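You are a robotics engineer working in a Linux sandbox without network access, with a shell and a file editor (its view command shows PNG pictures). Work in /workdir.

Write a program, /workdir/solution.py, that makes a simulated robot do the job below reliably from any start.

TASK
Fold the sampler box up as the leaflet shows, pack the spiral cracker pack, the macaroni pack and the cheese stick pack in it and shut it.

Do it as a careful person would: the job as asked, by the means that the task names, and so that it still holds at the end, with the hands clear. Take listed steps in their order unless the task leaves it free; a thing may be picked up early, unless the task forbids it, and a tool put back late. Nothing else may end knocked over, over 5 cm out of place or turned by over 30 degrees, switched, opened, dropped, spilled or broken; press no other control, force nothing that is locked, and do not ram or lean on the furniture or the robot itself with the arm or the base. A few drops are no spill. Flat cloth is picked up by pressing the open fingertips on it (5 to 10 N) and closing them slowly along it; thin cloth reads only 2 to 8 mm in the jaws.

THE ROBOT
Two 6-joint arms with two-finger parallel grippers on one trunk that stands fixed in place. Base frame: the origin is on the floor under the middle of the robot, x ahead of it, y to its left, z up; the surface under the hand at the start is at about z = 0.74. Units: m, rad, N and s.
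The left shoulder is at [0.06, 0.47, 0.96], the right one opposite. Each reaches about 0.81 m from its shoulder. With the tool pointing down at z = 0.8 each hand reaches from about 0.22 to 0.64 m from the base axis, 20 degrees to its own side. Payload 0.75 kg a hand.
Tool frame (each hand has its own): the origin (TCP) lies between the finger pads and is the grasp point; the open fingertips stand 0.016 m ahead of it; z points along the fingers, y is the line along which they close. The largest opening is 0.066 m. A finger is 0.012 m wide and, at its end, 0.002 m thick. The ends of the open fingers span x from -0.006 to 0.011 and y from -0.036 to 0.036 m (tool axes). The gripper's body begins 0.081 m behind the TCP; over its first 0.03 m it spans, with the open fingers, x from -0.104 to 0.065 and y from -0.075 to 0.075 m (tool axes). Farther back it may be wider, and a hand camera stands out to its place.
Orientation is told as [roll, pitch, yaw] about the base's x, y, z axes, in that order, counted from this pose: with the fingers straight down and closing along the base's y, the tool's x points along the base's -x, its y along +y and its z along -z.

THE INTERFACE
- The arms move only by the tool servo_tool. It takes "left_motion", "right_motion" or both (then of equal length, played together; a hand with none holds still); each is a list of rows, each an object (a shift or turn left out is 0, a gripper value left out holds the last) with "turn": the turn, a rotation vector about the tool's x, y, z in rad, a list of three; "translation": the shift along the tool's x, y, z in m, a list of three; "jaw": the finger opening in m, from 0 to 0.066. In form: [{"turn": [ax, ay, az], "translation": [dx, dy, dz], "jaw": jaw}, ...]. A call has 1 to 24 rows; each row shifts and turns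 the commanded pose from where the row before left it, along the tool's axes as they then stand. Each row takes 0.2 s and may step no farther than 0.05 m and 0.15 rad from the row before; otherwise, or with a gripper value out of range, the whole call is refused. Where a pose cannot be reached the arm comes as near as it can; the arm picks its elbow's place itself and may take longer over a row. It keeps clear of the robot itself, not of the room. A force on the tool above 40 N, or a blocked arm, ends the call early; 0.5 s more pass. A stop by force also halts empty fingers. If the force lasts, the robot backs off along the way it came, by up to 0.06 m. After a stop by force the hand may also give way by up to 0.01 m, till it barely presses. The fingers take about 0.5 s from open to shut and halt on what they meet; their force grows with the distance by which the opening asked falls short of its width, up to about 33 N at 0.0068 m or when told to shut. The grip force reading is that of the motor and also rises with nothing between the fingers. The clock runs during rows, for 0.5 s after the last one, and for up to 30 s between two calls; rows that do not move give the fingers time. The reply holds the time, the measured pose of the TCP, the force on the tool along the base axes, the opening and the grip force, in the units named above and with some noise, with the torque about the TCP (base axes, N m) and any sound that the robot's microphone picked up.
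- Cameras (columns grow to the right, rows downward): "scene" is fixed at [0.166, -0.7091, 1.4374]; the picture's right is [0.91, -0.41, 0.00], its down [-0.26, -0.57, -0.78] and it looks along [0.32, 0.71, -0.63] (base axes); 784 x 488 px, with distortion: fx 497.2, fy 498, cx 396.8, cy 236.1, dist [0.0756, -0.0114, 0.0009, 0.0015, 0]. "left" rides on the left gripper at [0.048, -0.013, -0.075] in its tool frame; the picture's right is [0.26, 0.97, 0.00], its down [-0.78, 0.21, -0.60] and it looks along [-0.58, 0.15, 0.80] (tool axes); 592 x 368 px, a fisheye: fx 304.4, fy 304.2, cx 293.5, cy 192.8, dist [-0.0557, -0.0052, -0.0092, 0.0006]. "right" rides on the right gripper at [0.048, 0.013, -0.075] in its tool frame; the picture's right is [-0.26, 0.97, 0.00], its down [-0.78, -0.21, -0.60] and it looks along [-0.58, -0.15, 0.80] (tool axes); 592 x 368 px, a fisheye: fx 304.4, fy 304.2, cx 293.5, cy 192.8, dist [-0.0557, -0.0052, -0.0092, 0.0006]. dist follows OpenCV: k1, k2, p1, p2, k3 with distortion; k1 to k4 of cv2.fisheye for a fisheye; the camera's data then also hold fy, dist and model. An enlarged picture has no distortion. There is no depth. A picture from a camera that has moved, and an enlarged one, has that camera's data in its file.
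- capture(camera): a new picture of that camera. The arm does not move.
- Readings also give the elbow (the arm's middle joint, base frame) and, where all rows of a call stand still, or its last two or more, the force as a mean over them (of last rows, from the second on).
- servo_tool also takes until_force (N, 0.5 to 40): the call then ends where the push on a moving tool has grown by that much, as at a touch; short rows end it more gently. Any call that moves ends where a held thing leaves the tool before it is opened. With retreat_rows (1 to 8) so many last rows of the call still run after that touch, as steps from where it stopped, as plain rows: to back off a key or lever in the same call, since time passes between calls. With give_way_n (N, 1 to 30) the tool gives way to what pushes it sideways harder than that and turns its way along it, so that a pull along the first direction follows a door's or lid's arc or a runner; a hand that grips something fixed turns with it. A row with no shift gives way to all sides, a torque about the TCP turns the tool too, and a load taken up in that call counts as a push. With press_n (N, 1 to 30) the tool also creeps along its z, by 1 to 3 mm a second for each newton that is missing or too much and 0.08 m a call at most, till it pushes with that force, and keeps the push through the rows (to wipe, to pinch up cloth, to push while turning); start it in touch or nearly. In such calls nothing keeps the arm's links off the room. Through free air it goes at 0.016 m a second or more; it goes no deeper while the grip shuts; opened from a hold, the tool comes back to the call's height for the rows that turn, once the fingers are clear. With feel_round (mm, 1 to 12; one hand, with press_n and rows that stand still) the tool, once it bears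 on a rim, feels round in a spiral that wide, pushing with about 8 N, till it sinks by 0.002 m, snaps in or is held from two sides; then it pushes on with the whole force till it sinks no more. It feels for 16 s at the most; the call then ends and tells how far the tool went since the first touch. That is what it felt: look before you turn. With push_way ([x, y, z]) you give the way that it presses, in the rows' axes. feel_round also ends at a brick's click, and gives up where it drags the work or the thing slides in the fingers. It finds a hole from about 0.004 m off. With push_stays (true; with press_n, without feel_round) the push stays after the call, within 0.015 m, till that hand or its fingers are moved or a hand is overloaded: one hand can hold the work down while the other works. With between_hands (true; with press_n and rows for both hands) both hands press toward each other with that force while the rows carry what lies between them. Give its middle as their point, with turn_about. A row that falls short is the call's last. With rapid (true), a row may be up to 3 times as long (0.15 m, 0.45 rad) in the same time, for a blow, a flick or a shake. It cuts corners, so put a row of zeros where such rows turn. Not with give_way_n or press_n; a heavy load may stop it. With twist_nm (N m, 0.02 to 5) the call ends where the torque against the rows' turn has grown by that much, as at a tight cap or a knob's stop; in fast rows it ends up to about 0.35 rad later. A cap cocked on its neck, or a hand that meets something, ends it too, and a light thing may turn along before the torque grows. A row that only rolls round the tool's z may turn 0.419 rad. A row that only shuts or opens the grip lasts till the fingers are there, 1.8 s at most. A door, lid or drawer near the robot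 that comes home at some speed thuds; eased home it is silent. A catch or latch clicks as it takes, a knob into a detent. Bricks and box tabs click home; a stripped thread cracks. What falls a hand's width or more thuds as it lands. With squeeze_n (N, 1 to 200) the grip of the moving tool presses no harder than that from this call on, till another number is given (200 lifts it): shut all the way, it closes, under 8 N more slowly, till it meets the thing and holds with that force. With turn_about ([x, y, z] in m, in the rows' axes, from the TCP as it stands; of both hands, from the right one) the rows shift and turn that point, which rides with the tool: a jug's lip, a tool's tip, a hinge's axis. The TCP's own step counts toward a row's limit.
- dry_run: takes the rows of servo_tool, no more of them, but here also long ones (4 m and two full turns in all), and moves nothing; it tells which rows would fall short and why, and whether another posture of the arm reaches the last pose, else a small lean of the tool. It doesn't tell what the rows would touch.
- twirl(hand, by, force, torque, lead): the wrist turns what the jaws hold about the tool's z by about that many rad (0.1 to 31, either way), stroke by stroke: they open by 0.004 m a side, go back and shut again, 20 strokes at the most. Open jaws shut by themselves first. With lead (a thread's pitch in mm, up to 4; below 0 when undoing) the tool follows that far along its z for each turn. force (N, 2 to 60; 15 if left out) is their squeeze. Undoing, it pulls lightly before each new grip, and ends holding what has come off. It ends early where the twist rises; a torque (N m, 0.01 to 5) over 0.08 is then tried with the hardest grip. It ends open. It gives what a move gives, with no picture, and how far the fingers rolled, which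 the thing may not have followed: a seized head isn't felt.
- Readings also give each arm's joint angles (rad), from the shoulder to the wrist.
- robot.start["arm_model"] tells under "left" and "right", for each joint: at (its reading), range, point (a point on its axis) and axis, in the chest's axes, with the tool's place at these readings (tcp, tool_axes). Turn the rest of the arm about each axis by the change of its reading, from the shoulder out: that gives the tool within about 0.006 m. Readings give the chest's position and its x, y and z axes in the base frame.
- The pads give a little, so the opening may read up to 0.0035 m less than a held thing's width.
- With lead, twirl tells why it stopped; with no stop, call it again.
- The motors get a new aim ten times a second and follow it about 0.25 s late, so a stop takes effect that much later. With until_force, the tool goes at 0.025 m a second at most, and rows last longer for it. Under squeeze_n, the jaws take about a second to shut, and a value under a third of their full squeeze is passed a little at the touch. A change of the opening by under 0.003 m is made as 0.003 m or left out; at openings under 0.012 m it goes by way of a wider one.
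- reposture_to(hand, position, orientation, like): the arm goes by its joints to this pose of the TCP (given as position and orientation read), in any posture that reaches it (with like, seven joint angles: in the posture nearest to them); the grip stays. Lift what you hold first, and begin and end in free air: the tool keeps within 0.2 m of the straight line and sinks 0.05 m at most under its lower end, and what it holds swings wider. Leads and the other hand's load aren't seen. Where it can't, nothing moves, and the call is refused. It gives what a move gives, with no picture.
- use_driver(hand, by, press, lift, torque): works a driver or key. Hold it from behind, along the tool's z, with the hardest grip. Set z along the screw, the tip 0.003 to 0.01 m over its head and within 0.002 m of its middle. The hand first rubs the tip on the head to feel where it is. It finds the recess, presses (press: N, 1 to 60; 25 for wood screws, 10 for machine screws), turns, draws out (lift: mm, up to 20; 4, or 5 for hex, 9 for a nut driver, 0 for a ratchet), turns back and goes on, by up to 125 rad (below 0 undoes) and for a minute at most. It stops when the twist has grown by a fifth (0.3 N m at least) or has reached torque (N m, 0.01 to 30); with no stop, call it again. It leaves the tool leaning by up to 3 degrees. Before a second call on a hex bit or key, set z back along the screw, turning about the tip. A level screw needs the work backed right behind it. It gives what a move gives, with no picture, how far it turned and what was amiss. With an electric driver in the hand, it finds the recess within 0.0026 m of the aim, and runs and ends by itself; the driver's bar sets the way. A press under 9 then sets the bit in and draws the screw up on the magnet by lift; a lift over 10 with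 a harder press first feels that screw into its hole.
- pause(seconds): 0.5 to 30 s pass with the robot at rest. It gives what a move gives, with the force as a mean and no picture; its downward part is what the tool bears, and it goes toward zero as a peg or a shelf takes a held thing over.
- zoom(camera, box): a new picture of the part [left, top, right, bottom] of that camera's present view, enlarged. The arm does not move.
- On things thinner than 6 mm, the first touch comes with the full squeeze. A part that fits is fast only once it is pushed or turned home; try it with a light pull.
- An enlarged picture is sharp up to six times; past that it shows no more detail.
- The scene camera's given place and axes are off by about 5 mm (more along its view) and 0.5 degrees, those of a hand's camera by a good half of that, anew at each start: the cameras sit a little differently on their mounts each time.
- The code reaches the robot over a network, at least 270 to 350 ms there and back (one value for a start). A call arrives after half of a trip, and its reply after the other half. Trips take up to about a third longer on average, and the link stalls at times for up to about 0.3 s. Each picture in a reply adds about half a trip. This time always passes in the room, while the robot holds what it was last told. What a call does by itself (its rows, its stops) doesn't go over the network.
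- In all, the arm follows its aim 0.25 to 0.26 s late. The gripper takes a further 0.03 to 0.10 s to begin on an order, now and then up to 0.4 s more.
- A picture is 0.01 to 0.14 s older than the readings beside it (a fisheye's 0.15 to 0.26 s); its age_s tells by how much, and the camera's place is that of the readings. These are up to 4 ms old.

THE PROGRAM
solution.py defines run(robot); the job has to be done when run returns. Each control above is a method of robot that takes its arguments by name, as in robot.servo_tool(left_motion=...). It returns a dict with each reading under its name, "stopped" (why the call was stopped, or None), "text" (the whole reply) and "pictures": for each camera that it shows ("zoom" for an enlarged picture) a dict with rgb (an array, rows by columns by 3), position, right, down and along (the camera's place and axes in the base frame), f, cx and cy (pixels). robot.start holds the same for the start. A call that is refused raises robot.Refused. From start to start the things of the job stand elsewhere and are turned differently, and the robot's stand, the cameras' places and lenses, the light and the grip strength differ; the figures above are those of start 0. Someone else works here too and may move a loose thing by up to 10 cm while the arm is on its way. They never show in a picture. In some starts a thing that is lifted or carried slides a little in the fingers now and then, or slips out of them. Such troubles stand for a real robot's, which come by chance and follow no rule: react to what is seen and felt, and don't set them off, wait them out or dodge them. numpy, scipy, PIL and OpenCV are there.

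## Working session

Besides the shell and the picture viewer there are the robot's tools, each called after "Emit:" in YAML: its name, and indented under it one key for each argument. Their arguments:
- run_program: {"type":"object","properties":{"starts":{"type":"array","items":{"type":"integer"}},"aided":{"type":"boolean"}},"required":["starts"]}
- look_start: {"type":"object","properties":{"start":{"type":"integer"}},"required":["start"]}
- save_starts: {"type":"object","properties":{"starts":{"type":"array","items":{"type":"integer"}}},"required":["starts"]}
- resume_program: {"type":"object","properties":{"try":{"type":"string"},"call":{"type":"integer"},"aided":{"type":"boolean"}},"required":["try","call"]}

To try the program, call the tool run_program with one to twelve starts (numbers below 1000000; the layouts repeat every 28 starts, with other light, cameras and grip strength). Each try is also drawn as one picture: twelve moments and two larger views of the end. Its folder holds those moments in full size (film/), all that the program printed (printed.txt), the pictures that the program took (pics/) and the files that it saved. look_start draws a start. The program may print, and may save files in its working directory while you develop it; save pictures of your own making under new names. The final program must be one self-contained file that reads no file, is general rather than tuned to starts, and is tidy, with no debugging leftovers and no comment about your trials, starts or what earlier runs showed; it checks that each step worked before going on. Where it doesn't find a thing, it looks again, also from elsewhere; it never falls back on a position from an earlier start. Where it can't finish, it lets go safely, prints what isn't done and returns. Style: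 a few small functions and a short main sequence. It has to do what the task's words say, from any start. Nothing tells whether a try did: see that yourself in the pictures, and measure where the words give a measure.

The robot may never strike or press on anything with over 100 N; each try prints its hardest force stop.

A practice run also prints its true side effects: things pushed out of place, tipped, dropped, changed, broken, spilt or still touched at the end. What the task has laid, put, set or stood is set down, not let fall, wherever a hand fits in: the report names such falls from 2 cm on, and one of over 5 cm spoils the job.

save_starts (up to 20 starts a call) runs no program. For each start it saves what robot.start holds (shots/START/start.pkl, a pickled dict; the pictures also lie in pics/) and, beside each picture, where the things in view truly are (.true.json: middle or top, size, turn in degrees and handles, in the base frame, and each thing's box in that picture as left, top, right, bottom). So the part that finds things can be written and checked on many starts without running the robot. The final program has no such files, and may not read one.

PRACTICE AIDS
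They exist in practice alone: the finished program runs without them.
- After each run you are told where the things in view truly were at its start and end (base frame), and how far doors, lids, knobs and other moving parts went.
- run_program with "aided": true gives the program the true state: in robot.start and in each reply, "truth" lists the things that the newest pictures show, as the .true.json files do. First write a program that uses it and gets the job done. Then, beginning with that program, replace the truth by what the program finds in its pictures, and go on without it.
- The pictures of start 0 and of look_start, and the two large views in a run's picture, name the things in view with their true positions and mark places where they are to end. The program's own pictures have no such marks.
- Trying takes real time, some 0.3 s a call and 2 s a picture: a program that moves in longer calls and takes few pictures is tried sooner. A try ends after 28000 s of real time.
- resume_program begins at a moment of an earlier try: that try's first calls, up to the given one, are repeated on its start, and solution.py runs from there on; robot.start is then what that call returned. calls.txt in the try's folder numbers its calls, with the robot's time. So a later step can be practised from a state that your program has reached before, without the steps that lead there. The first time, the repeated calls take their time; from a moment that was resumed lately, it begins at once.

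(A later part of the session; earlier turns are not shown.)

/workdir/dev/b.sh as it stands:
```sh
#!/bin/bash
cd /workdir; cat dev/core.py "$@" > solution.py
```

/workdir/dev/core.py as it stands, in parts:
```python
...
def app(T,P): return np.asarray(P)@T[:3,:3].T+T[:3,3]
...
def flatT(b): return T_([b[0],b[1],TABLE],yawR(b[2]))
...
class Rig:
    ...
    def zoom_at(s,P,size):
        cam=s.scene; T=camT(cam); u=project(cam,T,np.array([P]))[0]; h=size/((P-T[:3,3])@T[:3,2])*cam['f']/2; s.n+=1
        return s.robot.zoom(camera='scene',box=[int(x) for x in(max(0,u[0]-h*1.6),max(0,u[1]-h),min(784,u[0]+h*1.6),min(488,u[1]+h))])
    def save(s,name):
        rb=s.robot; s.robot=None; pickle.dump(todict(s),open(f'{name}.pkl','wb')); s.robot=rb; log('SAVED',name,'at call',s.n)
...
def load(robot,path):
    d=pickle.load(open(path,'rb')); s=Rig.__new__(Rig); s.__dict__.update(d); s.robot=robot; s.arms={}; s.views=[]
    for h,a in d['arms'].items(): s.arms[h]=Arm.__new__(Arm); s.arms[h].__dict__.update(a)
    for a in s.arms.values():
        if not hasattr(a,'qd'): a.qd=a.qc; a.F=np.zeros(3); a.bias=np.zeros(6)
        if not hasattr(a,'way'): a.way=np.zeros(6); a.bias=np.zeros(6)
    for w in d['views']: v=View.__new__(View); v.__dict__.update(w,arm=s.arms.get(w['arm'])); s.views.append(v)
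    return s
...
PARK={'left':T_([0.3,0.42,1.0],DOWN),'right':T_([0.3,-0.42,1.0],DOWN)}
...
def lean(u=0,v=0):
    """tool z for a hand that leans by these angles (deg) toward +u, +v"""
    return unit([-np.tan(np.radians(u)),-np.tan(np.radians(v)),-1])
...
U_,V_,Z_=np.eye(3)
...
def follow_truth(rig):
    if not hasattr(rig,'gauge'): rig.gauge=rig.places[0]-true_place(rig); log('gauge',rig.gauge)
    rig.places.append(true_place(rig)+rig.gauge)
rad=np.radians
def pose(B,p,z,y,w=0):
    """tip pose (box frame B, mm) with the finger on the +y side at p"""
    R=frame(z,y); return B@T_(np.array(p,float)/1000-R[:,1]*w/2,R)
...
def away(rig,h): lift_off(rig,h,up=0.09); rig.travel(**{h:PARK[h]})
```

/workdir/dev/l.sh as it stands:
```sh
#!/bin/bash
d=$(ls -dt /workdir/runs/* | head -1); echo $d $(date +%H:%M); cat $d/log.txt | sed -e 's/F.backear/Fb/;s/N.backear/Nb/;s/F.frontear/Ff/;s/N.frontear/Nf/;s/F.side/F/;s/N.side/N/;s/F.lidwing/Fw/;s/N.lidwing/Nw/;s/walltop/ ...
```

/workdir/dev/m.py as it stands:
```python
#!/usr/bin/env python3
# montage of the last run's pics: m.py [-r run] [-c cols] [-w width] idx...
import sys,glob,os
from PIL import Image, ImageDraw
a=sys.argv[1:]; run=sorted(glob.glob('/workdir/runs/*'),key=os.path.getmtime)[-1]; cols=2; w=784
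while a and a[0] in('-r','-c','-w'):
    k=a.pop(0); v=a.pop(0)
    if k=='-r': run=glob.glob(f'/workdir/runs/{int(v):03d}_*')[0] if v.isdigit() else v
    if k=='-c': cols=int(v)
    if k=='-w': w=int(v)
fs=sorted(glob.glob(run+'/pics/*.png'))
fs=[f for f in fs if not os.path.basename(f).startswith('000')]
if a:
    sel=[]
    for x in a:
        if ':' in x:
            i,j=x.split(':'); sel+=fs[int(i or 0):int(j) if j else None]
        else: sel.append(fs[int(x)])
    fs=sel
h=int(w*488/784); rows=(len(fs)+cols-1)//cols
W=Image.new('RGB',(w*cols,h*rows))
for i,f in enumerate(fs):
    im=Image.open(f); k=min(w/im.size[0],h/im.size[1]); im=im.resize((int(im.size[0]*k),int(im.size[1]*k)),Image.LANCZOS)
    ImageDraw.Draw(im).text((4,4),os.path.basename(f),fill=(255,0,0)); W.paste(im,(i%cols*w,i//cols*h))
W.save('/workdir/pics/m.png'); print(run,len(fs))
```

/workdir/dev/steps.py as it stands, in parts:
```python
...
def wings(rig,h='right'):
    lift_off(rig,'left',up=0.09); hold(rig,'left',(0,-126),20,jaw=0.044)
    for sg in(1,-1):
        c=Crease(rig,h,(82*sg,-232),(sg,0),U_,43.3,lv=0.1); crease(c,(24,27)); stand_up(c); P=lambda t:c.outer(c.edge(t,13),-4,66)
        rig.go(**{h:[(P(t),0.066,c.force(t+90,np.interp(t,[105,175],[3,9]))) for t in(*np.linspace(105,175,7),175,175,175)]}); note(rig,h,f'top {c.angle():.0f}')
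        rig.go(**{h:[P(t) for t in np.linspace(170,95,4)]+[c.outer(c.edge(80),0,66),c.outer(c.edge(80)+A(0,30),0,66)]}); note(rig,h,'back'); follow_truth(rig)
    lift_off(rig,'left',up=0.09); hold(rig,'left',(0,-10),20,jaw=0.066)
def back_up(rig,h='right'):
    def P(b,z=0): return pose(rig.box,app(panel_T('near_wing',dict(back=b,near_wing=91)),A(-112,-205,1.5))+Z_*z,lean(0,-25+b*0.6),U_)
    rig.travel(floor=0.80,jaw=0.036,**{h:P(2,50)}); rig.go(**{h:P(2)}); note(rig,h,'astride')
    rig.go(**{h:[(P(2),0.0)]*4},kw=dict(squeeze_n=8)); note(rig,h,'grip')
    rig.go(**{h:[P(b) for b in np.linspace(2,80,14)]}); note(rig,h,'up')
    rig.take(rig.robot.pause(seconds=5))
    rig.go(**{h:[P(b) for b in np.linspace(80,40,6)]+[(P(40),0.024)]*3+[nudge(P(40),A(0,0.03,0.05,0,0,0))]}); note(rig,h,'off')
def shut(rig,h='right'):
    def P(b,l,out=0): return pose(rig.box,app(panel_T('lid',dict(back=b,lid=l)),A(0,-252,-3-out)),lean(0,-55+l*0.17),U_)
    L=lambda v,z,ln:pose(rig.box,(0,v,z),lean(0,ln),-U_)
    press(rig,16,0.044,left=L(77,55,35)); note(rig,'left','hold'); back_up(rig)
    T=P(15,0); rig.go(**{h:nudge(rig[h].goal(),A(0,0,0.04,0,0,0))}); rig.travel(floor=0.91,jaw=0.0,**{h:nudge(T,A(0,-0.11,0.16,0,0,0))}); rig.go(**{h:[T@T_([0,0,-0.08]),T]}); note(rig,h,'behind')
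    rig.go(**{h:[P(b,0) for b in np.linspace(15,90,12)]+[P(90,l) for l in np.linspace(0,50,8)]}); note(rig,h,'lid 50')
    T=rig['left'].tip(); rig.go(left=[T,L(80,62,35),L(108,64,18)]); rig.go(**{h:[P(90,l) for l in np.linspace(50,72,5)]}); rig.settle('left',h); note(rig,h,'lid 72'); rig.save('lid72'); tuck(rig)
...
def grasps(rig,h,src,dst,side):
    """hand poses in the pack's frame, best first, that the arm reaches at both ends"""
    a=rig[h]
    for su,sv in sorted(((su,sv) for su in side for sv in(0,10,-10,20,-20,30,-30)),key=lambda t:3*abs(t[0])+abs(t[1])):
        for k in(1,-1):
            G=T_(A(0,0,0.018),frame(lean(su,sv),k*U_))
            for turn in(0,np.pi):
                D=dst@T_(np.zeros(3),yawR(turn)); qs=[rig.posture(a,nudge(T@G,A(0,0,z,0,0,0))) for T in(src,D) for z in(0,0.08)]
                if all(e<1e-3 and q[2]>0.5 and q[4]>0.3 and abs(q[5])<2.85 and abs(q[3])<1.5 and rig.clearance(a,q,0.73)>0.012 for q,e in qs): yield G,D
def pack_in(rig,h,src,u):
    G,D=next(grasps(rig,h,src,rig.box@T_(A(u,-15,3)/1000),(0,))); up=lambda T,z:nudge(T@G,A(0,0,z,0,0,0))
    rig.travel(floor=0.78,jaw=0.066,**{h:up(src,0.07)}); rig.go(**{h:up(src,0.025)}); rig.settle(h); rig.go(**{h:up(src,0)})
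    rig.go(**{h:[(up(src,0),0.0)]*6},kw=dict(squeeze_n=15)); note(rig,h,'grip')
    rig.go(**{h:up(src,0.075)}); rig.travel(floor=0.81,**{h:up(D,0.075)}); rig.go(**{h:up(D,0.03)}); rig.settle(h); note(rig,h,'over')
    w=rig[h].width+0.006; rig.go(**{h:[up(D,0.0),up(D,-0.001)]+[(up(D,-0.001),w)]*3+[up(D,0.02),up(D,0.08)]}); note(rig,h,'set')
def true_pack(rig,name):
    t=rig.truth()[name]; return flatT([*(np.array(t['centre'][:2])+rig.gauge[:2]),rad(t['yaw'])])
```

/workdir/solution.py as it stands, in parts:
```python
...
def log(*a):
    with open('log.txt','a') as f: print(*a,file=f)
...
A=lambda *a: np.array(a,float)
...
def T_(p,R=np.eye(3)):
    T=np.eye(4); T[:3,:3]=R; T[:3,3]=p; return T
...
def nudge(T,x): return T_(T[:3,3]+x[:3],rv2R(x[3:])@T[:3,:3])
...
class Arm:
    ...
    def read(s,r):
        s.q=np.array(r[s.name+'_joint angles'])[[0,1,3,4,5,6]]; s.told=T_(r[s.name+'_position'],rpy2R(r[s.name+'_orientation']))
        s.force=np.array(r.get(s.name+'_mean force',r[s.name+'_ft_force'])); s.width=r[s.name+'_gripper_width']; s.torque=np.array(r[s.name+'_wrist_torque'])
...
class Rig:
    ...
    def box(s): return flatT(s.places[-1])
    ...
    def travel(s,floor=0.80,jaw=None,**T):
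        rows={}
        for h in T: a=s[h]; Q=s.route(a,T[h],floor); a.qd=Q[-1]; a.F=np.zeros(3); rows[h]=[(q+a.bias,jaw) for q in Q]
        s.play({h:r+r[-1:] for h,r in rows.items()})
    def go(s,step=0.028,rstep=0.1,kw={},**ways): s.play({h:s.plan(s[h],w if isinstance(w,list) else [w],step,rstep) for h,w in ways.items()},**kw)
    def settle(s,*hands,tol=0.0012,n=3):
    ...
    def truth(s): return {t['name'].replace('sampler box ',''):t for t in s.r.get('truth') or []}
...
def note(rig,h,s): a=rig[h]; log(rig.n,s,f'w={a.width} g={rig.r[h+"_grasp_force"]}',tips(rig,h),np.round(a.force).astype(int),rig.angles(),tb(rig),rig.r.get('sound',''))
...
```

```bash
cd /workdir; ls runs | tail -8; ls runs/051_start13 runs/052_start13; tail -75 runs/051_start13/calls.txt | cut -c1-160 | head -60; cat runs/051_start13/log.txt | cut -c1-260
```

```text
045_start13
046_start13
047_start13
048_start13
049_start13
050_start13
051_start13
052_start13
runs/051_start13:
calls.txt
film
film.png
lid72.pkl
log.txt
packed.pkl
pics
printed.txt
solution.py

runs/052_start13:
calls.txt
film
film.png
log.txt
pics
printed.txt
solution.py
310 690.7 s servo_tool
311 691.7 s servo_tool
312 692.8 s servo_tool
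313 693.8 s servo_tool
314 694.9 s servo_tool
315 698.4 s servo_tool
316 699.8 s servo_tool
317 702.5 s servo_tool
318 703.8 s servo_tool
319 704.8 s servo_tool
320 707.7 s servo_tool
321 711.2 s servo_tool
322 712.4 s servo_tool
323 713.5 s servo_tool
324 714.5 s servo_tool
325 715.6 s servo_tool
326 716.6 s servo_tool
327 720.1 s servo_tool
328 721.5 s servo_tool
329 725.0 s servo_tool
330 726.3 s servo_tool
331 727.3 s servo_tool
332 728.5 s servo_tool
333 729.6 s servo_tool
334 732.6 s servo_tool
335 737.1 s servo_tool
336 742.8 s servo_tool
337 743.8 s servo_tool
338 745.1 s servo_tool
339 746.1 s servo_tool
340 747.2 s servo_tool
341 748.2 s servo_tool
342 749.3 s servo_tool
343 752.8 s servo_tool
344 754.2 s servo_tool
345 759.9 s servo_tool
346 763.8 s servo_tool
347 765.0 s servo_tool
348 766.1 s servo_tool
349 767.1 s servo_tool
350 768.2 s servo_tool
351 771.2 s servo_tool
352 776.3 s servo_tool
353 776.7 s zoom
354 781.4 s servo_tool
355 782.9 s servo_tool
356 784.1 s servo_tool
357 785.4 s servo_tool
358 786.4 s servo_tool
359 790.9 s servo_tool
360 792.2 s servo_tool
361 795.8 s servo_tool
362 800.3 s servo_tool
363 806.2 s pause
364 810.5 s servo_tool
365 811.7 s servo_tool
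366 815.4 s servo_tool
367 817.9 s servo_tool
368 822.7 s servo_tool
369 824.8 s servo_tool
315 grip w=0.0372 g=12.2 [209.8 127.9  14.9] [240.3 149.1  14.9] [ 1 -1  2] back=4 front=89 inner=90 F.backear=93 F.side=90 lidflap=56 N.backear=94 N.lidwing=93 N.side=89 walltop=89 ([0.398, 0.051], 179.0) 
319 over w=0.0372 g=12.5 [ 25.  -14.8  51.5] [ 62.2 -14.9  51.5] [-6  5  1] back=4 front=89 inner=90 F.backear=93 F.lidwing=93 F.side=90 N.backear=94 N.lidwing=93 N.side=89 walltop=89 ([0.398, 0.051], 179.0) 
320 set w=0.0434 g=0.1 [ 21.4 -14.6  98. ] [ 64.8 -14.7  97.8] [-1  0 -2] back=4 front=89 inner=90 F.backear=93 F.lidwing=93 F.side=90 N.backear=94 N.side=89 walltop=89 ([0.401, 0.052], 179.0) 
327 grip w=0.0372 g=12.9 [ 63.9 228.7  17.3] [ 74.3 264.5  17.1] [0 1 2] back=4 front=89 inner=90 F.backear=93 F.side=90 lidflap=56 N.backear=94 N.lidwing=93 N.side=89 walltop=89 ([0.401, 0.052], 179.0) 
333 over w=0.0372 g=12.8 [-17.7 -13.7  53. ] [ 19.5 -13.7  53.2] [-3  4 -3] back=4 front=89 inner=90 F.backear=93 F.lidwing=93 F.side=90 N.backear=94 N.lidwing=93 N.side=89 walltop=89 ([0.401, 0.052], 179.0) 
334 set w=0.0432 g=0.0 [-20.3 -13.3 100.7] [ 22.9 -13.3 100.9] [ 1 -1 -4] back=5 front=89 inner=90 F.backear=93 F.lidwing=93 F.side=90 lid=-1 N.backear=94 N.lidwing=93 N.side=89 walltop=89 ([0.401, 0.052], 179.0) 
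343 grip w=0.0372 g=15.9 [ -14.2 -421.5   17.8] [ -31.8 -454.2   17.9] [0 0 2] back=5 front=89 inner=90 F.backear=93 F.lidwing=93 lid=-1 lidflap=56 N.backear=94 N.lidwing=93 walltop=89 ([0.401, 0.052], 179.0) 
350 over w=0.0372 g=15.8 [-64.8 -16.4  48.3] [-27.6 -16.2  48.2] [ 0  0 -3] back=5 front=89 inner=90 F.backear=93 F.lidwing=93 F.side=90 lid=-1 N.backear=94 N.lidwing=93 N.side=89 walltop=89 ([0.401, 0.052], 179.0) 
351 set w=0.0432 g=0.0 [-66.7 -14.  103.8] [-23.5 -13.6 104. ] [ 0  2 -2] back=5 front=89 inner=90 F.backear=93 F.lidwing=93 F.side=90 lid=-1 N.backear=94 N.lidwing=93 N.side=89 walltop=89 ([0.401, 0.052], 179.0) 
SAVED packed at call 353
358 hold w=0.0429 g=0.0 [23.3 77.4 55.7] [-19.6  77.1  55.5] [ 3  1 18] back=5 front=90 inner=90 F.backear=93 F.frontear=90 F.side=90 lid=-1 N.backear=94 N.frontear=90 N.side=89 walltop=89 ([0.401, 0.052], 179.0) 
360 astride w=0.0361 g=0.1 [ -93.3 -205.4   44. ] [ -57.2 -206.    45.2] [1 2 2] back=5 front=90 inner=90 F.frontear=90 F.side=90 lid=-1 lidflap=56 N.frontear=90 N.lidwing=92 N.side=89 walltop=89 ([0.401, 0.051], 179.0) 
361 grip w=0.0026 g=8.9 [ -81.  -206.2   41.7] [ -78.4 -206.2   41.8] [-1  0  2] front=90 inner=91 F.frontear=90 F.side=90 lidflap=56 N.backear=94 N.frontear=90 N.lidwing=90 N.side=89 walltop=89 ([0.402, 0.052], 180.0) 
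362 up w=0.0026 g=8.0 [-81.1 -71.9 133.5] [-78.5 -71.8 133.5] [-4 -8 -1] front=90 inner=91 F.frontear=90 F.side=90 lid=4 lidflap=56 N.backear=94 N.frontear=91 N.lidwing=92 N.side=89 walltop=88 ([0.402, 0.052], 180.0) 
364 off w=0.0237 g=0.0 [ -94.2 -126.5  161.4] [ -70.5 -126.5  161.7] [-2 -6 -1] front=89 inner=91 F.backear=93 F.frontear=90 F.side=90 N.backear=94 N.frontear=90 N.lidwing=88 N.side=89 walltop=88 ([0.402, 0.052], 180.0) 
367 behind w=0.0 g=0.0 [   9.  -248.4   53.1] [   9.  -248.4   53.1] [-4 -2  2] front=89 inner=91 F.frontear=90 F.lidwing=93 F.side=90 lidflap=56 N.frontear=90 N.lidwing=88 N.side=89 walltop=88 ([0.401, 0.052], 180.0) 
368 lid 50 w=0.0 g=0.1 [  5.7   6.6 146.1] [  5.7   6.6 146.1] [-3 -6  3] front=89 inner=91 F.frontear=90 F.lidwing=93 F.side=90 lid=42 lidflap=56 N.frontear=90 N.lidwing=88 N.side=89 walltop=88 ([0.401, 0.052], 180.0) 
373 lid 72 w=0.0 g=0.1 [-0.4 30.  91. ] [-0.4 30.  91. ] [3 3 1] front=89 inner=91 F.frontear=90 F.lidwing=93 F.side=90 lid=71 lidflap=56 N.frontear=90 N.lidwing=88 N.side=89 walltop=88 ([0.401, 0.051], 180.0) 
SAVED lid72 at call 373
376 horn w=0.0429 g=0.1 [25.  79.6 53.6] [-17.9  79.2  53.8] [-5  8  2] back=90 front=90 inner=91 F.lidwing=93 F.side=90 lid=69 lidflap=92 N.frontear=90 N.lidwing=88 N.side=89 walltop=88 ([0.404, 0.048], 179.0) 
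378 lid 81 w=0.0 g=0.0 [ 7.1 35.5 87. ] [ 7.1 35.5 87. ] [ -6 -11  11] back=91 front=89 inner=92 F.lidwing=93 F.side=90 lid=73 lidflap=95 N.frontear=90 N.lidwing=88 N.side=89 walltop=88 ([0.407, 0.049], 179.0) 
379 alone w=0.0 g=0.0 [ 8.3 36.2 87.9] [ 8.3 36.2 87.9] [-4 -8  8] back=91 front=89 inner=92 F.lidwing=93 F.side=90 lid=74 lidflap=95 N.frontear=90 N.lidwing=88 N.side=89 walltop=88 ([0.407, 0.049], 179.0) 
380 press w=0.0 g=0.1 [10.7 44.8 87. ] [10.7 44.8 87. ] [-1 -5 25] back=89 front=89 inner=92 F.lidwing=93 F.side=90 lid=75 lidflap=93 N.frontear=90 N.lidwing=88 N.side=89 walltop=88 ([0.411, 0.059], 179.0) 
381 held w=0.0 g=0.1 [11.4 43.6 85.4] [11.4 43.6 85.4] [-3 -8 24] back=88 front=89 inner=92 F.lidwing=93 F.side=90 lid=76 lidflap=92 N.frontear=90 N.lidwing=88 N.side=89 walltop=88 ([0.411, 0.059], 179.0) 
382 off w=0.0 g=0.1 [  9.8  43.3 196.4] [  9.8  43.3 196.4] [ 0  1 -3] back=86 front=89 inner=92 F.lidwing=93 F.side=90 lid=78 lidflap=90 N.frontear=90 N.lidwing=88 N.side=89 walltop=88 ([0.411, 0.059], 179.0) 
383 later w=0.0 g=0.0 [ 10.5  43.9 202.1] [ 10.5  43.9 202.1] [ 1  1 -2] back=86 front=89 inner=92 F.lidwing=93 F.side=90 lid=78 lidflap=90 N.frontear=90 N.lidwing=88 N.side=89 walltop=88 ([0.411, 0.059], 179.0) 
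```

```bash
cd /workdir; cat runs/052_start13/printed.txt | tail -5 | cut -c1-300; wc -l runs/052_start13/calls.txt runs/051_start13/calls.txt; diff <(head -373 runs/052_start13/calls.txt) <(head -373 runs/051_start13/calls.txt) | head -20; ls runs/052_start13/film; cat runs/052_start13/log.txt | cut -c1-260
```

```text
  382 runs/052_start13/calls.txt
  384 runs/051_start13/calls.txt
  766 total
317,373c317,373
< 317 701.1 s servo_tool
< 318 702.3 s servo_tool
< 319 703.4 s servo_tool
< 320 706.5 s servo_tool
< 321 709.9 s servo_tool
< 322 711.2 s servo_tool
< 323 712.3 s servo_tool
< 324 713.3 s servo_tool
< 325 714.4 s servo_tool
< 326 715.4 s servo_tool
< 327 720.5 s servo_tool
< 328 721.9 s servo_tool
< 329 725.2 s servo_tool
< 330 726.5 s servo_tool
< 331 727.6 s servo_tool
< 332 728.6 s servo_tool
< 333 729.9 s servo_tool
< 334 733.0 s servo_tool
< 335 737.5 s servo_tool
00_673s.png
01_673s.png
02_710s.png
03_710s.png
04_748s.png
05_748s.png
06_792s.png
07_792s.png
08_834s.png
09_834s.png
10_863s.png
11_863s.png
374 horn w=0.0432 g=0.0 [147.5 214.1  55. ] [114.7 186.   55.7] [-6  3  1] back=4 front=89 inner=90 F.backear=93 F.lidwing=93 F.side=90 lid=-2 N.backear=94 N.lidwing=89 N.side=89 walltop=89 ([0.403, 0.075], 179.0) 
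375 lid 74 w=0.0432 g=0.0 [143.  212.7  48.4] [110.1 184.7  49.3] [ 6 -3 -3] back=4 front=89 inner=90 F.backear=93 F.lidwing=93 F.side=90 lid=-2 N.backear=94 N.lidwing=89 N.side=89 walltop=89 ([0.403, 0.075], 179.0) 
376 lid 82 w=0.0432 g=0.1 [138.6 215.   49.7] [105.4 187.3  50.6] [ 6 -2 -3] back=4 front=89 inner=90 F.backear=93 F.lidwing=93 F.side=90 lid=-2 N.backear=94 N.lidwing=89 N.side=89 walltop=89 ([0.403, 0.075], 179.0) 
377 alone w=0.0 g=24.9 [ 0.2 37.1 69.9] [ 0.2 37.1 69.9] [-4 -6  1] back=4 front=89 inner=90 F.backear=93 F.lidwing=93 F.side=90 lid=-2 N.backear=94 N.lidwing=89 N.side=89 walltop=89 ([0.403, 0.075], 179.0) 
378 press w=0.0 g=25.8 [-4.2 31.7 35.9] [-4.2 31.7 35.9] [ 0 -1  2] back=4 front=89 inner=90 F.backear=93 F.lidwing=93 F.side=90 lid=-2 N.backear=94 N.lidwing=89 N.side=89 walltop=89 ([0.403, 0.075], 179.0) 
379 held w=0.0 g=25.8 [-4.7 31.1 34.5] [-4.7 31.1 34.5] [-1 -2  2] back=4 front=89 inner=90 F.backear=93 F.lidwing=93 F.side=90 lid=-2 N.backear=94 N.lidwing=89 N.side=89 walltop=89 ([0.403, 0.075], 179.0) 
380 off w=0.0 g=26.0 [ -6.4  32.8 145.7] [ -6.4  32.8 145.7] [ 1  0 -3] back=4 front=89 inner=90 F.backear=93 F.lidwing=93 F.side=90 lid=-2 N.backear=94 N.lidwing=89 N.side=89 walltop=89 ([0.403, 0.075], 179.0) 
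381 later w=0.0 g=25.2 [ -6.  34. 150.] [ -6.  34. 150.] [ 1  1 -3] back=4 front=89 inner=90 F.backear=93 F.lidwing=93 F.side=90 lid=-2 N.backear=94 N.lidwing=89 N.side=89 walltop=89 ([0.403, 0.075], 179.0) 
```

View /workdir/runs/052_start13/film.png

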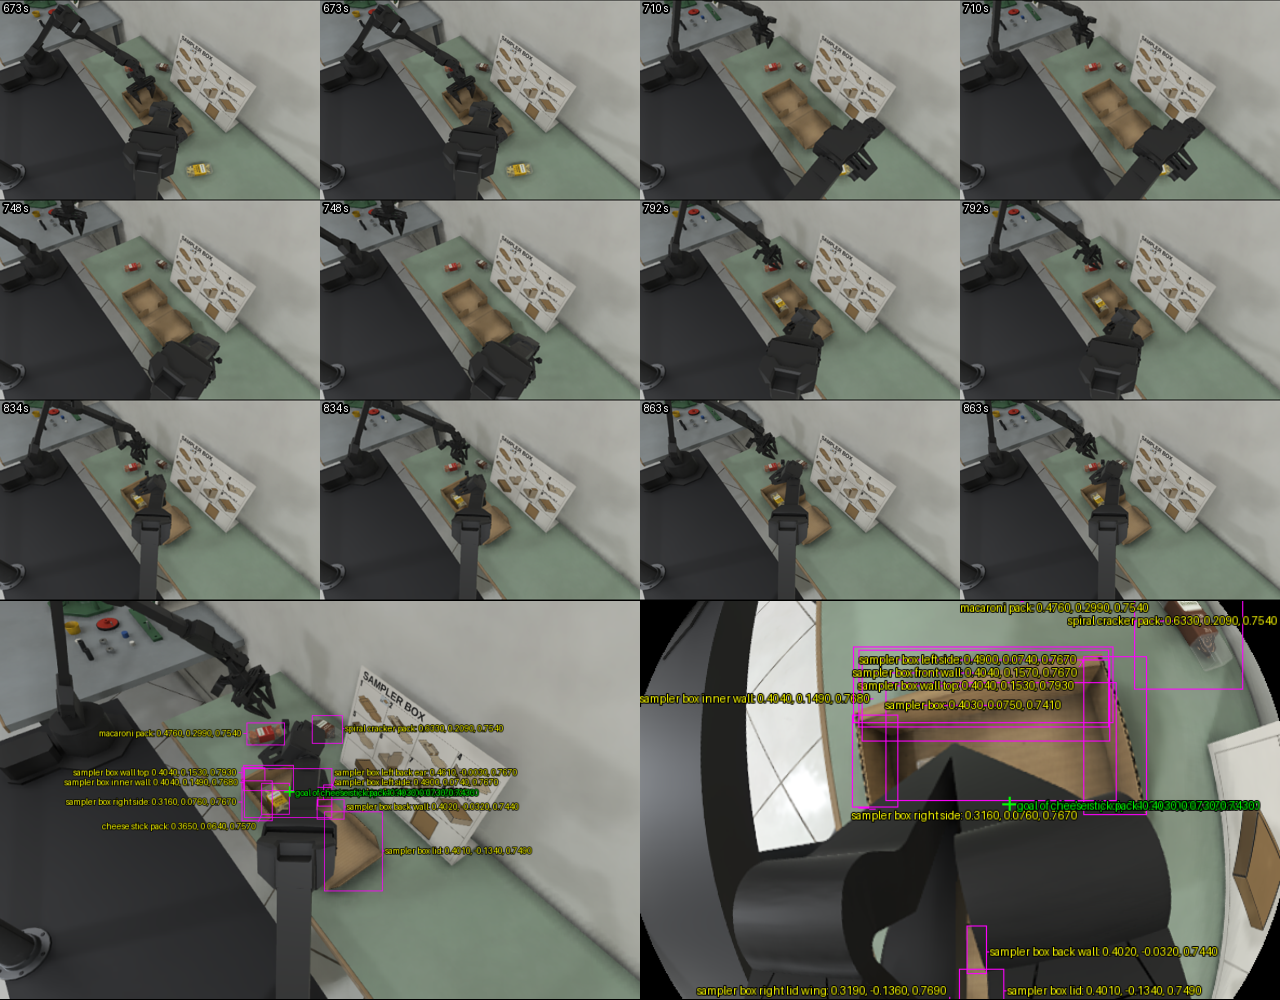

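```bash
cd /workdir
python3 - <<'E'
s=open('dev/steps.py').read()
old=s[s.index('def pack_in'):s.index('def true_pack')]
new='''def packs_log(rig): log('   ',{k[:4]:(t['centre'],t['yaw'],t['size']) for k,t in rig.truth().items() if 'pack' in k})
def pack_in(rig,h,src,u,shift=0):
    G,D=next(grasps(rig,h,src,rig.box@T_(A(u,-15,3)/1000),(0,))); up=lambda T,z:nudge(T@G,A(0,0,z,0,0,0))
    rig.travel(floor=0.78,jaw=0.066,**{h:up(src,0.07)}); rig.go(**{h:up(src,0.025)}); rig.settle(h); rig.go(**{h:up(src,0)})
    rig.go(**{h:[(up(src,0),0.0)]*6},kw=dict(squeeze_n=15)); note(rig,h,'grip')
    rig.go(**{h:up(src,0.075)}); rig.travel(floor=0.823,**{h:up(D,0.075)}); rig.go(**{h:up(D,0.04)}); rig.settle(h); note(rig,h,'over')
    w=rig[h].width+0.005; S=lambda z:nudge(up(D,z),np.r_[rig.box[:3,0]*shift,0,0,0])
    rig.go(**{h:[up(D,0.012),up(D,0.002),up(D,0.002)]}); note(rig,h,'down'); rig.go(**{h:[(S(0.002),w)]*3+[S(0.02),S(0.08)]}); note(rig,h,'set'); packs_log(rig)
'''
open('dev/steps.py','w').write(s.replace(old,new))
E
tail -12 runs/051_start13/solution.py | cut -c1-260; grep -n "def run" -A8 runs/051_start13/solution.py | cut -c1-300
```

```text
    rig.travel(floor=0.78,jaw=0.066,**{h:up(src,0.07)}); rig.go(**{h:up(src,0.025)}); rig.settle(h); rig.go(**{h:up(src,0)})
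    rig.go(**{h:[(up(src,0),0.0)]*6},kw=dict(squeeze_n=15)); note(rig,h,'grip')
    rig.go(**{h:up(src,0.075)}); rig.travel(floor=0.81,**{h:up(D,0.075)}); rig.go(**{h:up(D,0.03)}); rig.settle(h); note(rig,h,'over')
    w=rig[h].width+0.006; rig.go(**{h:[up(D,0.0),up(D,-0.001)]+[(up(D,-0.001),w)]*3+[up(D,0.02),up(D,0.08)]}); note(rig,h,'set')
def true_pack(rig,name):
    t=rig.truth()[name]; return flatT([*(np.array(t['centre'][:2])+rig.gauge[:2]),rad(t['yaw'])])
def run(robot):
    rig=load(robot,'/workdir/runs/049_start13/wings.pkl')
    away(rig,'left'); rig.travel(right=PARK['right']); follow_truth(rig)
    P=lambda x,y,a:flatT([x+rig.gauge[0],y+rig.gauge[1],rad(a)])
    pack_in(rig,'left',P(0.624,0.186,34),44); follow_truth(rig); pack_in(rig,'left',P(0.476,0.299,73),-1); rig.travel(left=PARK['left']); follow_truth(rig); pack_in(rig,'right',P(0.37,-0.385,-119),-46); rig.travel(right=PARK['right'])
    rig.zoom_at(app(rig.box,A(0,0,0.03)),0.25); follow_truth(rig); rig.save('packed'); shut(rig)
531:def run(robot):
532-    rig=load(robot,'/workdir/runs/049_start13/wings.pkl')
533-    away(rig,'left'); rig.travel(right=PARK['right']); follow_truth(rig)
534-    P=lambda x,y,a:flatT([x+rig.gauge[0],y+rig.gauge[1],rad(a)])
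535-    pack_in(rig,'left',P(0.624,0.186,34),44); follow_truth(rig); pack_in(rig,'left',P(0.476,0.299,73),-1); rig.travel(left=PARK['left']); follow_truth(rig); pack_in(rig,'right',P(0.37,-0.385,-119),-46); rig.travel(right=PARK['right'])
536-    rig.zoom_at(app(rig.box,A(0,0,0.03)),0.25); follow_truth(rig); rig.save('packed'); shut(rig)
```

```bash
cd /workdir; cat > dev/e2.py <<'E'
def run(robot):
    rig=load(robot,'/workdir/runs/049_start13/wings.pkl')
    away(rig,'left'); rig.travel(right=PARK['right']); follow_truth(rig)
    P=lambda x,y,a:flatT([x+rig.gauge[0],y+rig.gauge[1],rad(a)])
    pack_in(rig,'left',P(0.624,0.186,34),50,-0.002); follow_truth(rig); pack_in(rig,'left',P(0.476,0.299,73),2,-0.002); rig.travel(left=PARK['left']); follow_truth(rig); pack_in(rig,'right',P(0.37,-0.385,-119),-48); rig.travel(right=PARK['right'])
    rig.zoom_at(app(rig.box,A(0,0,0.03)),0.25); follow_truth(rig); rig.save('packed'); shut(rig)
E
dev/b.sh dev/steps.py dev/e2.py
```

```text
(no output)
```

Emit:
resume_program:
  try: "runs/049_start13"
  call: 305
  aided: true

```text
start 13: the program ran to its end; ended at 863 s after 76 calls; force stops 0; side effects: none; picture: runs/053_start13/film.png
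truly, at the start (base frame, m): sampler box middle [0.411, 0.001, 0.741], turned -179.0 degrees; spiral cracker pack middle [0.624, 0.186, 0.754], turned 34.0 degrees; sampler box inside top [0.411, -0.001, 0.743], turned -179.0 degrees; macaroni pack middle [0.476, 0.299, 0.754], turned 73.0 degrees; cheese stick pack middle [0.37, -0.385, 0.754], turned -119.0 degrees; sampler box right back ear middle [0.301, -0.107, 0.741], turned to 0.0 degrees (shut 90.0, open 0.0); sampler box back wall middle [0.413, -0.106, 0.741], turned to -0.0 degrees (shut 90.0, open 0.0); sampler box right side middle [0.299, -0.001, 0.741], turned to 0.0 degrees (shut 90.0, open 0.0); sampler box right lid wing middle [0.312, -0.213, 0.741], turned to 0.0 degrees (shut 90.0, open 0.0); sampler box lid middle [0.414, -0.208, 0.741], turned to 0.0 degrees (shut 90.0, open 0.0); sampler box right front ear middle [0.298, 0.107, 0.741], turned to -0.0 degrees (shut 90.0, open 0.0); sampler box inner wall middle [0.409, 0.166, 0.741], turned to -0.0 degrees (shut 90.0, open 0.0); sampler box wall top middle [0.409, 0.137, 0.741], turned to -0.0 degrees (shut 90.0, open 0.0); sampler box front wall middle [0.41, 0.108, 0.741], turned to -0.0 degrees (shut 90.0, open 0.0); sampler box left back ear middle [0.525, -0.104, 0.741], turned to 0.0 degrees (shut 90.0, open 0.0); sampler box leaflet middle [0.641, -0.124, 0.89], turned -90.0 degrees
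truly, at the end (base frame, m): sampler box middle [0.442, -0.017, 0.741], turned -146.0 degrees; spiral cracker pack middle [0.489, 0.03, 0.757], turned 33.0 degrees; sampler box inside top [0.443, -0.018, 0.743], turned -146.0 degrees; macaroni pack middle [0.455, -0.019, 0.757], turned 36.0 degrees; cheese stick pack middle [0.405, -0.046, 0.757], turned 32.0 degrees; sampler box wall top middle [0.398, 0.048, 0.793], turned to 88.3 degrees (shut 90.0, open 0.0); sampler box front wall middle [0.396, 0.051, 0.767], turned to 89.4 degrees (shut 90.0, open 0.0); sampler box inner wall middle [0.4, 0.045, 0.768], turned to 90.9 degrees (shut 90.0, open 0.0); sampler box left side middle [0.514, 0.032, 0.767], turned to 89.8 degrees (shut 90.0, open 0.0); sampler box right side middle [0.37, -0.066, 0.767], turned to 89.2 degrees (shut 90.0, open 0.0); sampler box left back ear middle [0.533, -0.048, 0.767], turned to 92.8 degrees (shut 90.0, open 0.0); sampler box right back ear middle [0.437, -0.113, 0.767], turned to 93.9 degrees (shut 90.0, open 0.0); sampler box back wall middle [0.497, -0.098, 0.761], turned to 51.1 degrees (shut 90.0, open 0.0); sampler box left lid wing middle [0.59, -0.09, 0.858], turned to 93.1 degrees (shut 90.0, open 0.0); sampler box lid middle [0.531, -0.147, 0.844], turned to 3.5 degrees (shut 90.0, open 0.0); sampler box right lid wing middle [0.453, -0.184, 0.858], turned to 80.8 degrees (shut 90.0, open 0.0)
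truly, parts that move: sampler box right back ear turns from 90 (shut) to 0 (open) degrees: 0 at the start, 0 to 94.2 on the way, 93.9 at the end; sampler box back wall turns from 90 (shut) to 0 (open) degrees: -0 at the start, -0 to 51.2 on the way, 51.1 at the end; sampler box right side turns from 90 (shut) to 0 (open) degrees: 0 at the start, 0 to 89.2 on the way, 89.2 at the end; sampler box right lid wing turns from 90 (shut) to 0 (open) degrees: 0 at the start, 0 to 92.6 on the way, 80.8 at the end; sampler box lid turns from 90 (shut) to 0 (open) degrees: 0 at the start, -1.1 to 3.8 on the way, 3.5 at the end; sampler box right front ear turns from 90 (shut) to 0 (open) degrees: -0 at the start, -0 to 90.8 on the way, 89.6 at the end; sampler box inner wall turns from 90 (shut) to 0 (open) degrees: -0 at the start, -0 to 90.9 on the way, 90.9 at the end; sampler box wall top turns from 90 (shut) to 0 (open) degrees: -0 at the start, -0 to 88.7 on the way, 88.3 at the end
```

```bash
cd /workdir; dev/l.sh 240; python3 dev/m.py -w 600
```

```text
/workdir/runs/053_start13 20:14
315 grip w=0.0372 g=15.5 [209.8 125.7 18. ] [240.5 146.7 17.7] [-4 1 2] back=4 flap=56 Nw=93 ([0.397, 0.051], 179.0) 
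319 over w=0.0372 g=16.0 [30.3 -15. 60.9] [67.5 -15.1 60.8] [2 -1 1] back=4 Fw=93 Nw=93 ([0.397, 0.051], 179.0) 
320 down w=0.0372 g=15.9 [30.8 -14.9 23.7] [68. -15. 23.6] [0 0 2] back=5 Fw=93 Nw=93 ([0.399, 0.052], 179.0) 
321 set w=0.0421 g=0.0 [28. -12.1 98. ] [70.1 -11.8 97.8] [0 1 -4] back=5 Fw=93 lid=-1 ([0.405, 0.053], 178.0) 
 {'spir': ([0.449, 0.038, 0.757], -1.0, [0.038, 0.105, 0.028]), 'maca': ([0.476, 0.299, 0.754], 73.0, [0.038, 0.105, 0.028]), 'chee': ([0.37, -0.385, 0.754], -119.0, [0.038, 0.105, 0.028])}
327 grip w=0.0372 g=12.1 [55.4 230.4 16.1] [64.9 266.3 16.1] [1 0 2] back=5 lid=-1 flap=56 Nw=92 ([0.405, 0.053], 178.0) 
333 over w=0.0372 g=12.5 [-15.5 -13.7 61.3] [21.7 -13.4 61.3] [-2 3 -2] back=5 Fw=93 lid=-1 Nw=92 ([0.405, 0.053], 178.0) 
334 down w=0.0377 g=14.1 [-10.8 -20.6 42.6] [26.8 -20.2 43.3] [-2 -1 15] back=5 Fw=93 lid=-1 Nw=92 ([0.405, 0.053], 178.0) 
335 set w=0.0419 g=0.1 [-19.5 -15.1 101.1] [22.4 -14.4 101. ] [0 1 -3] back=5 Fw=93 lid=-1 Nw=92 ([0.405, 0.053], 178.0) 
 {'spir': ([0.466, 0.038, 0.757], 3.0, [0.038, 0.105, 0.028]), 'maca': ([0.411, 0.039, 0.757], -2.0, [0.038, 0.105, 0.028]), 'chee': ([0.37, -0.385, 0.754], -119.0, [0.038, 0.105, 0.028])}
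344 grip w=0.0372 g=16.0 [-10.1 -422.1 18.2] [-26.9 -455.3 18. ] [0 0 3] back=5 Fw=93 lid=-1 flap=56 Nw=92 ([0.405, 0.053], 178.0) 
349 over w=0.0372 g=15.7 [-67. -14.6 61.2] [-29.8 -14.6 61. ] [-3 -4 -2] back=5 Fw=93 lid=-1 Nw=92 ([0.405, 0.053], 178.0) 
350 down w=0.0372 g=15.5 [-66.1 -15.2 20.7] [-28.9 -15.3 20.5] [2 3 3] back=5 Fw=93 lid=-1 Nw=92 ([0.405, 0.053], 178.0) 
351 set w=0.0421 g=0.1 [-68.9 -16.7 93.9] [-26.8 -16.7 93.5] [0 1 -2] back=5 Fw=93 lid=-1 Nw=92 ([0.405, 0.053], 178.0) 
 {'spir': ([0.466, 0.038, 0.757], 3.0, [0.038, 0.105, 0.028]), 'maca': ([0.411, 0.039, 0.757], -2.0, [0.038, 0.105, 0.028]), 'chee': ([0.358, 0.039, 0.757], -2.0, [0.038, 0.105, 0.028])}
SAVED packed at call 353
357 hold w=0.0447 g=0.0 [23. 77.4 55.6] [-21.7 77.3 55.5] [1 2 14] back=5 lid=-1 ([0.405, 0.053], 178.0) 
359 astride w=0.0361 g=0.2 [-93.6 -201.8 39.1] [-57.5 -201.8 39.6] [0 0 3] back=5 lid=-1 flap=56 Nw=92 ([0.405, 0.053], 178.0) 
360 grip w=0.0026 g=8.3 [-79.4 -202.7 37.3] [-76.8 -202.7 37.3] [0 0 2] flap=56 Nw=90 ([0.406, 0.053], 179.0) 
UNREACHABLE right [0.3182 -0.0165 0.8683] 0.0376 [1.14 1.18 0.21 -0.24 2.08 2.72]
361 up w=0.0026 g=8.4 [-81.7 -76.2 130.6] [-79.1 -76.2 130.6] [0 -1 -1] lid=4 flap=56 Nw=90 ([0.406, 0.053], 178.0) 
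UNREACHABLE right [0.3182 -0.0165 0.8683] 0.0028 [1.14 1.18 0.15 -0.25 2.11 2.72]
UNREACHABLE right [0.3175 -0.0342 0.8682] 0.056 [1.11 1.18 0.07 -0.32 2.16 2.52]
UNREACHABLE right [0.3169 -0.0518 0.8657] 0.1076 [1.08 1.18 0.07 -0.44 2.16 2.21]
UNREACHABLE right [0.3162 -0.0688 0.8607] 0.1684 [1.04 1.18 0.07 -0.54 2.16 1.9 ]
UNREACHABLE right [0.3156 -0.0849 0.8533] 0.2217 [1. 1.18 0.07 -0.61 2.16 1.63]
UNREACHABLE right [0.315 -0.0999 0.8439] 0.2665 [0.95 1.18 0.07 -0.64 2.16 1.41]
UNREACHABLE right [0.315 -0.0999 0.8439] 0.2665 [0.95 1.18 0.07 -0.63 2.16 1.41]
UNREACHABLE right [0.315 -0.0999 0.8439] 0.2665 [0.95 1.18 0.07 -0.63 2.16 1.41]
UNREACHABLE right [0.315 -0.0999 0.8439] 0.2665 [0.95 1.18 0.07 -0.63 2.16 1.41]
UNREACHABLE right [0.315 -0.0699 0.8939] 0.157 [0.99 1.18 0.07 -0.35 2.16 1.98]
363 off w=0.0239 g=0.0 [-13.7 -130.6 163.4] [7. -119.4 159.2] [5 9 0] back=51 lid=4 Nw=81 ([0.442, -0.017], -146.0) 
UNREACHABLE right [0.3966 -0.0707 0.9529] 0.0149 [0.99 1.09 0.14 -0.35 2.16 1.98]
366 behind w=0.0 g=0.1 [10.1 -245.5 48.8] [10.1 -245.5 48.8] [-3 -1 2] back=51 lid=4 Nw=81 ([0.442, -0.017], -146.0) 
367 lid 50 w=0.0 g=0.0 [1.4 8.3 135.5] [1.4 8.3 135.5] [-4 -6 2] back=51 Fw=93 ([0.442, -0.017], -146.0) 
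372 lid 72 w=0.0 g=0.1 [-2.5 31.1 91.9] [-2.5 31.1 91.9] [5 7 -1] back=51 Fw=93 ([0.442, -0.017], -146.0) 
SAVED lid72 at call 372
373 horn w=0.0447 g=0.1 [21.5 61. 66.8] [-23.2 61.1 66.4] [-5 4 1] back=51 Fw=93 ([0.442, -0.017], -146.0) 
374 lid 74 w=0.0447 g=0.2 [19.8 62.6 60.5] [-24.9 62.8 60.2] [6 -4 -3] back=51 Fw=93 ([0.442, -0.017], -146.0) 
375 lid 82 w=0.0447 g=0.1 [20.9 69.5 60.8] [-23.8 69.5 60.7] [5 -4 -3] back=51 Fw=93 ([0.442, -0.017], -146.0) 
376 alone w=0.0 g=0.0 [0.5 37.2 77. ] [0.5 37.2 77. ] [-4 -6 0] back=51 Fw=93 ([0.442, -0.017], -146.0) 
377 press w=0.0 g=0.0 [-3.9 33. 43. ] [-3.9 33. 43. ] [-1 -1 1] back=51 Fw=93 ([0.442, -0.017], -146.0) 
378 held w=0.0 g=0.1 [-4.7 31.9 40.9] [-4.7 31.9 40.9] [0 0 2] back=51 Fw=93 ([0.442, -0.017], -146.0) 
379 off w=0.0 g=0.0 [-7.8 33.1 158.9] [-7.8 33.1 158.9] [0 1 -4] back=51 Fw=93 ([0.442, -0.017], -146.0) 
380 later w=0.0 g=0.0 [-7.7 34.3 162.7] [-7.7 34.3 162.7] [2 2 -2] back=51 Fw=93 ([0.442, -0.017], -146.0) 
/workdir/runs/053_start13 2
```

View /workdir/pics/m.png

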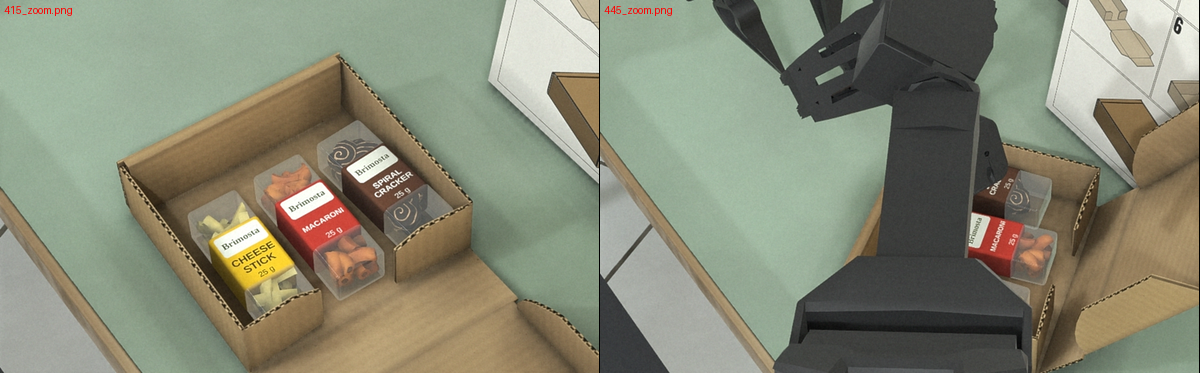

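```bash
cd /workdir
python3 - <<'E'
s=open('dev/steps.py').read()
old=s[s.index('def pack_in'):s.index('def true_pack')]
new='''def pack_in(rig,h,src,side):
    G,D=next(grasps(rig,h,src,rig.box@T_(A(36*side,-12,3)/1000),(0,))); up=lambda T,z:nudge(T@G,A(0,0,z,0,0,0))
    rig.travel(floor=0.78,jaw=0.066,**{h:up(src,0.07)}); rig.go(**{h:up(src,0.028)}); rig.settle(h); rig.go(**{h:up(src,0)})
    rig.go(**{h:[(up(src,0),0.0)]*6},kw=dict(squeeze_n=15)); note(rig,h,'grip')
    rig.go(**{h:up(src,0.075)}); rig.travel(floor=0.815,**{h:up(D,0.07)}); rig.go(**{h:up(D,0.035)}); rig.settle(h); note(rig,h,'over')
    z=0.001 if side else 0.006; w=rig[h].width+0.005; way=[(up(D,z),w)]*3
    rig.go(**{h:[up(D,0.015),up(D,z),up(D,z)]}); note(rig,h,'down')
    if side:
        y=(D@G)[:3,1]; k=np.sign(y@rig.box[:3,0]); P=lambda u,z,ln,w:(pose(rig.box,(u*side,-12,z),lean(-ln*side,0),U_*k,-side*k*w/1000),w/1000)
        way+=[P(14,20,12,44),P(14,21,25,46),P(34,21,25,46),P(34,21,25,46),P(28,30,25,46),P(20,85,15,46)]
    else: way+=[up(D,0.025),up(D,0.08)]
    rig.go(step=0.012,**{h:way}); note(rig,h,'set'); packs_log(rig)
'''
s=s.replace(old,new).replace('G=T_(A(0,0,0.018)','G=T_(A(0,0,0.012)')
s=s.replace("lean(0,-25+b*0.6),U_)","lean(0,-25+b*0.56),U_)").replace("np.linspace(2,80,14)","np.linspace(2,72,13)").replace("np.linspace(80,40,6)]+[(P(40),0.024)]*3+[nudge(P(40)","np.linspace(72,36,6)]+[(P(36),0.024)]*3+[nudge(P(36)")
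open('dev/steps.py','w').write(s)
E
cat > dev/e2.py <<'E'
def run(robot):
    rig=load(robot,'/workdir/runs/049_start13/wings.pkl')
    away(rig,'left'); rig.travel(right=PARK['right']); follow_truth(rig)
    P=lambda x,y,a:flatT([x+rig.gauge[0],y+rig.gauge[1],rad(a)])
    pack_in(rig,'left',P(0.624,0.186,34),1); follow_truth(rig); pack_in(rig,'left',P(0.476,0.299,73),-1); rig.travel(left=PARK['left']); follow_truth(rig); pack_in(rig,'right',P(0.37,-0.385,-119),0); rig.travel(right=PARK['right'])
    rig.zoom_at(app(rig.box,A(0,0,0.03)),0.25); follow_truth(rig); rig.save('packed'); shut(rig)
E
cat dev/steps.py dev/e2.py > /tmp/x.py; sed -i 's/^def packs_log(rig): .*/def packs_log(rig): pass/' /tmp/x.py; python3 dev/fake.py /tmp/x.py | awk '!s[$0]++' | cut -c1-160
```

```text
grip l[ 0.39  1.02  0.92  0.27  0.89 -0.72] leaf=0.013
over l[ 0.75  0.76  1.3   0.37  0.84 -1.04] leaf=0.013
-- packed 757
-- lid72 795
horn l[0.69 0.52 1.7  0.39 0.73 2.  ] hands=0.009
```

```bash
cd /workdir; dev/b.sh dev/steps.py dev/e2.py
```

```text
(no output)
```

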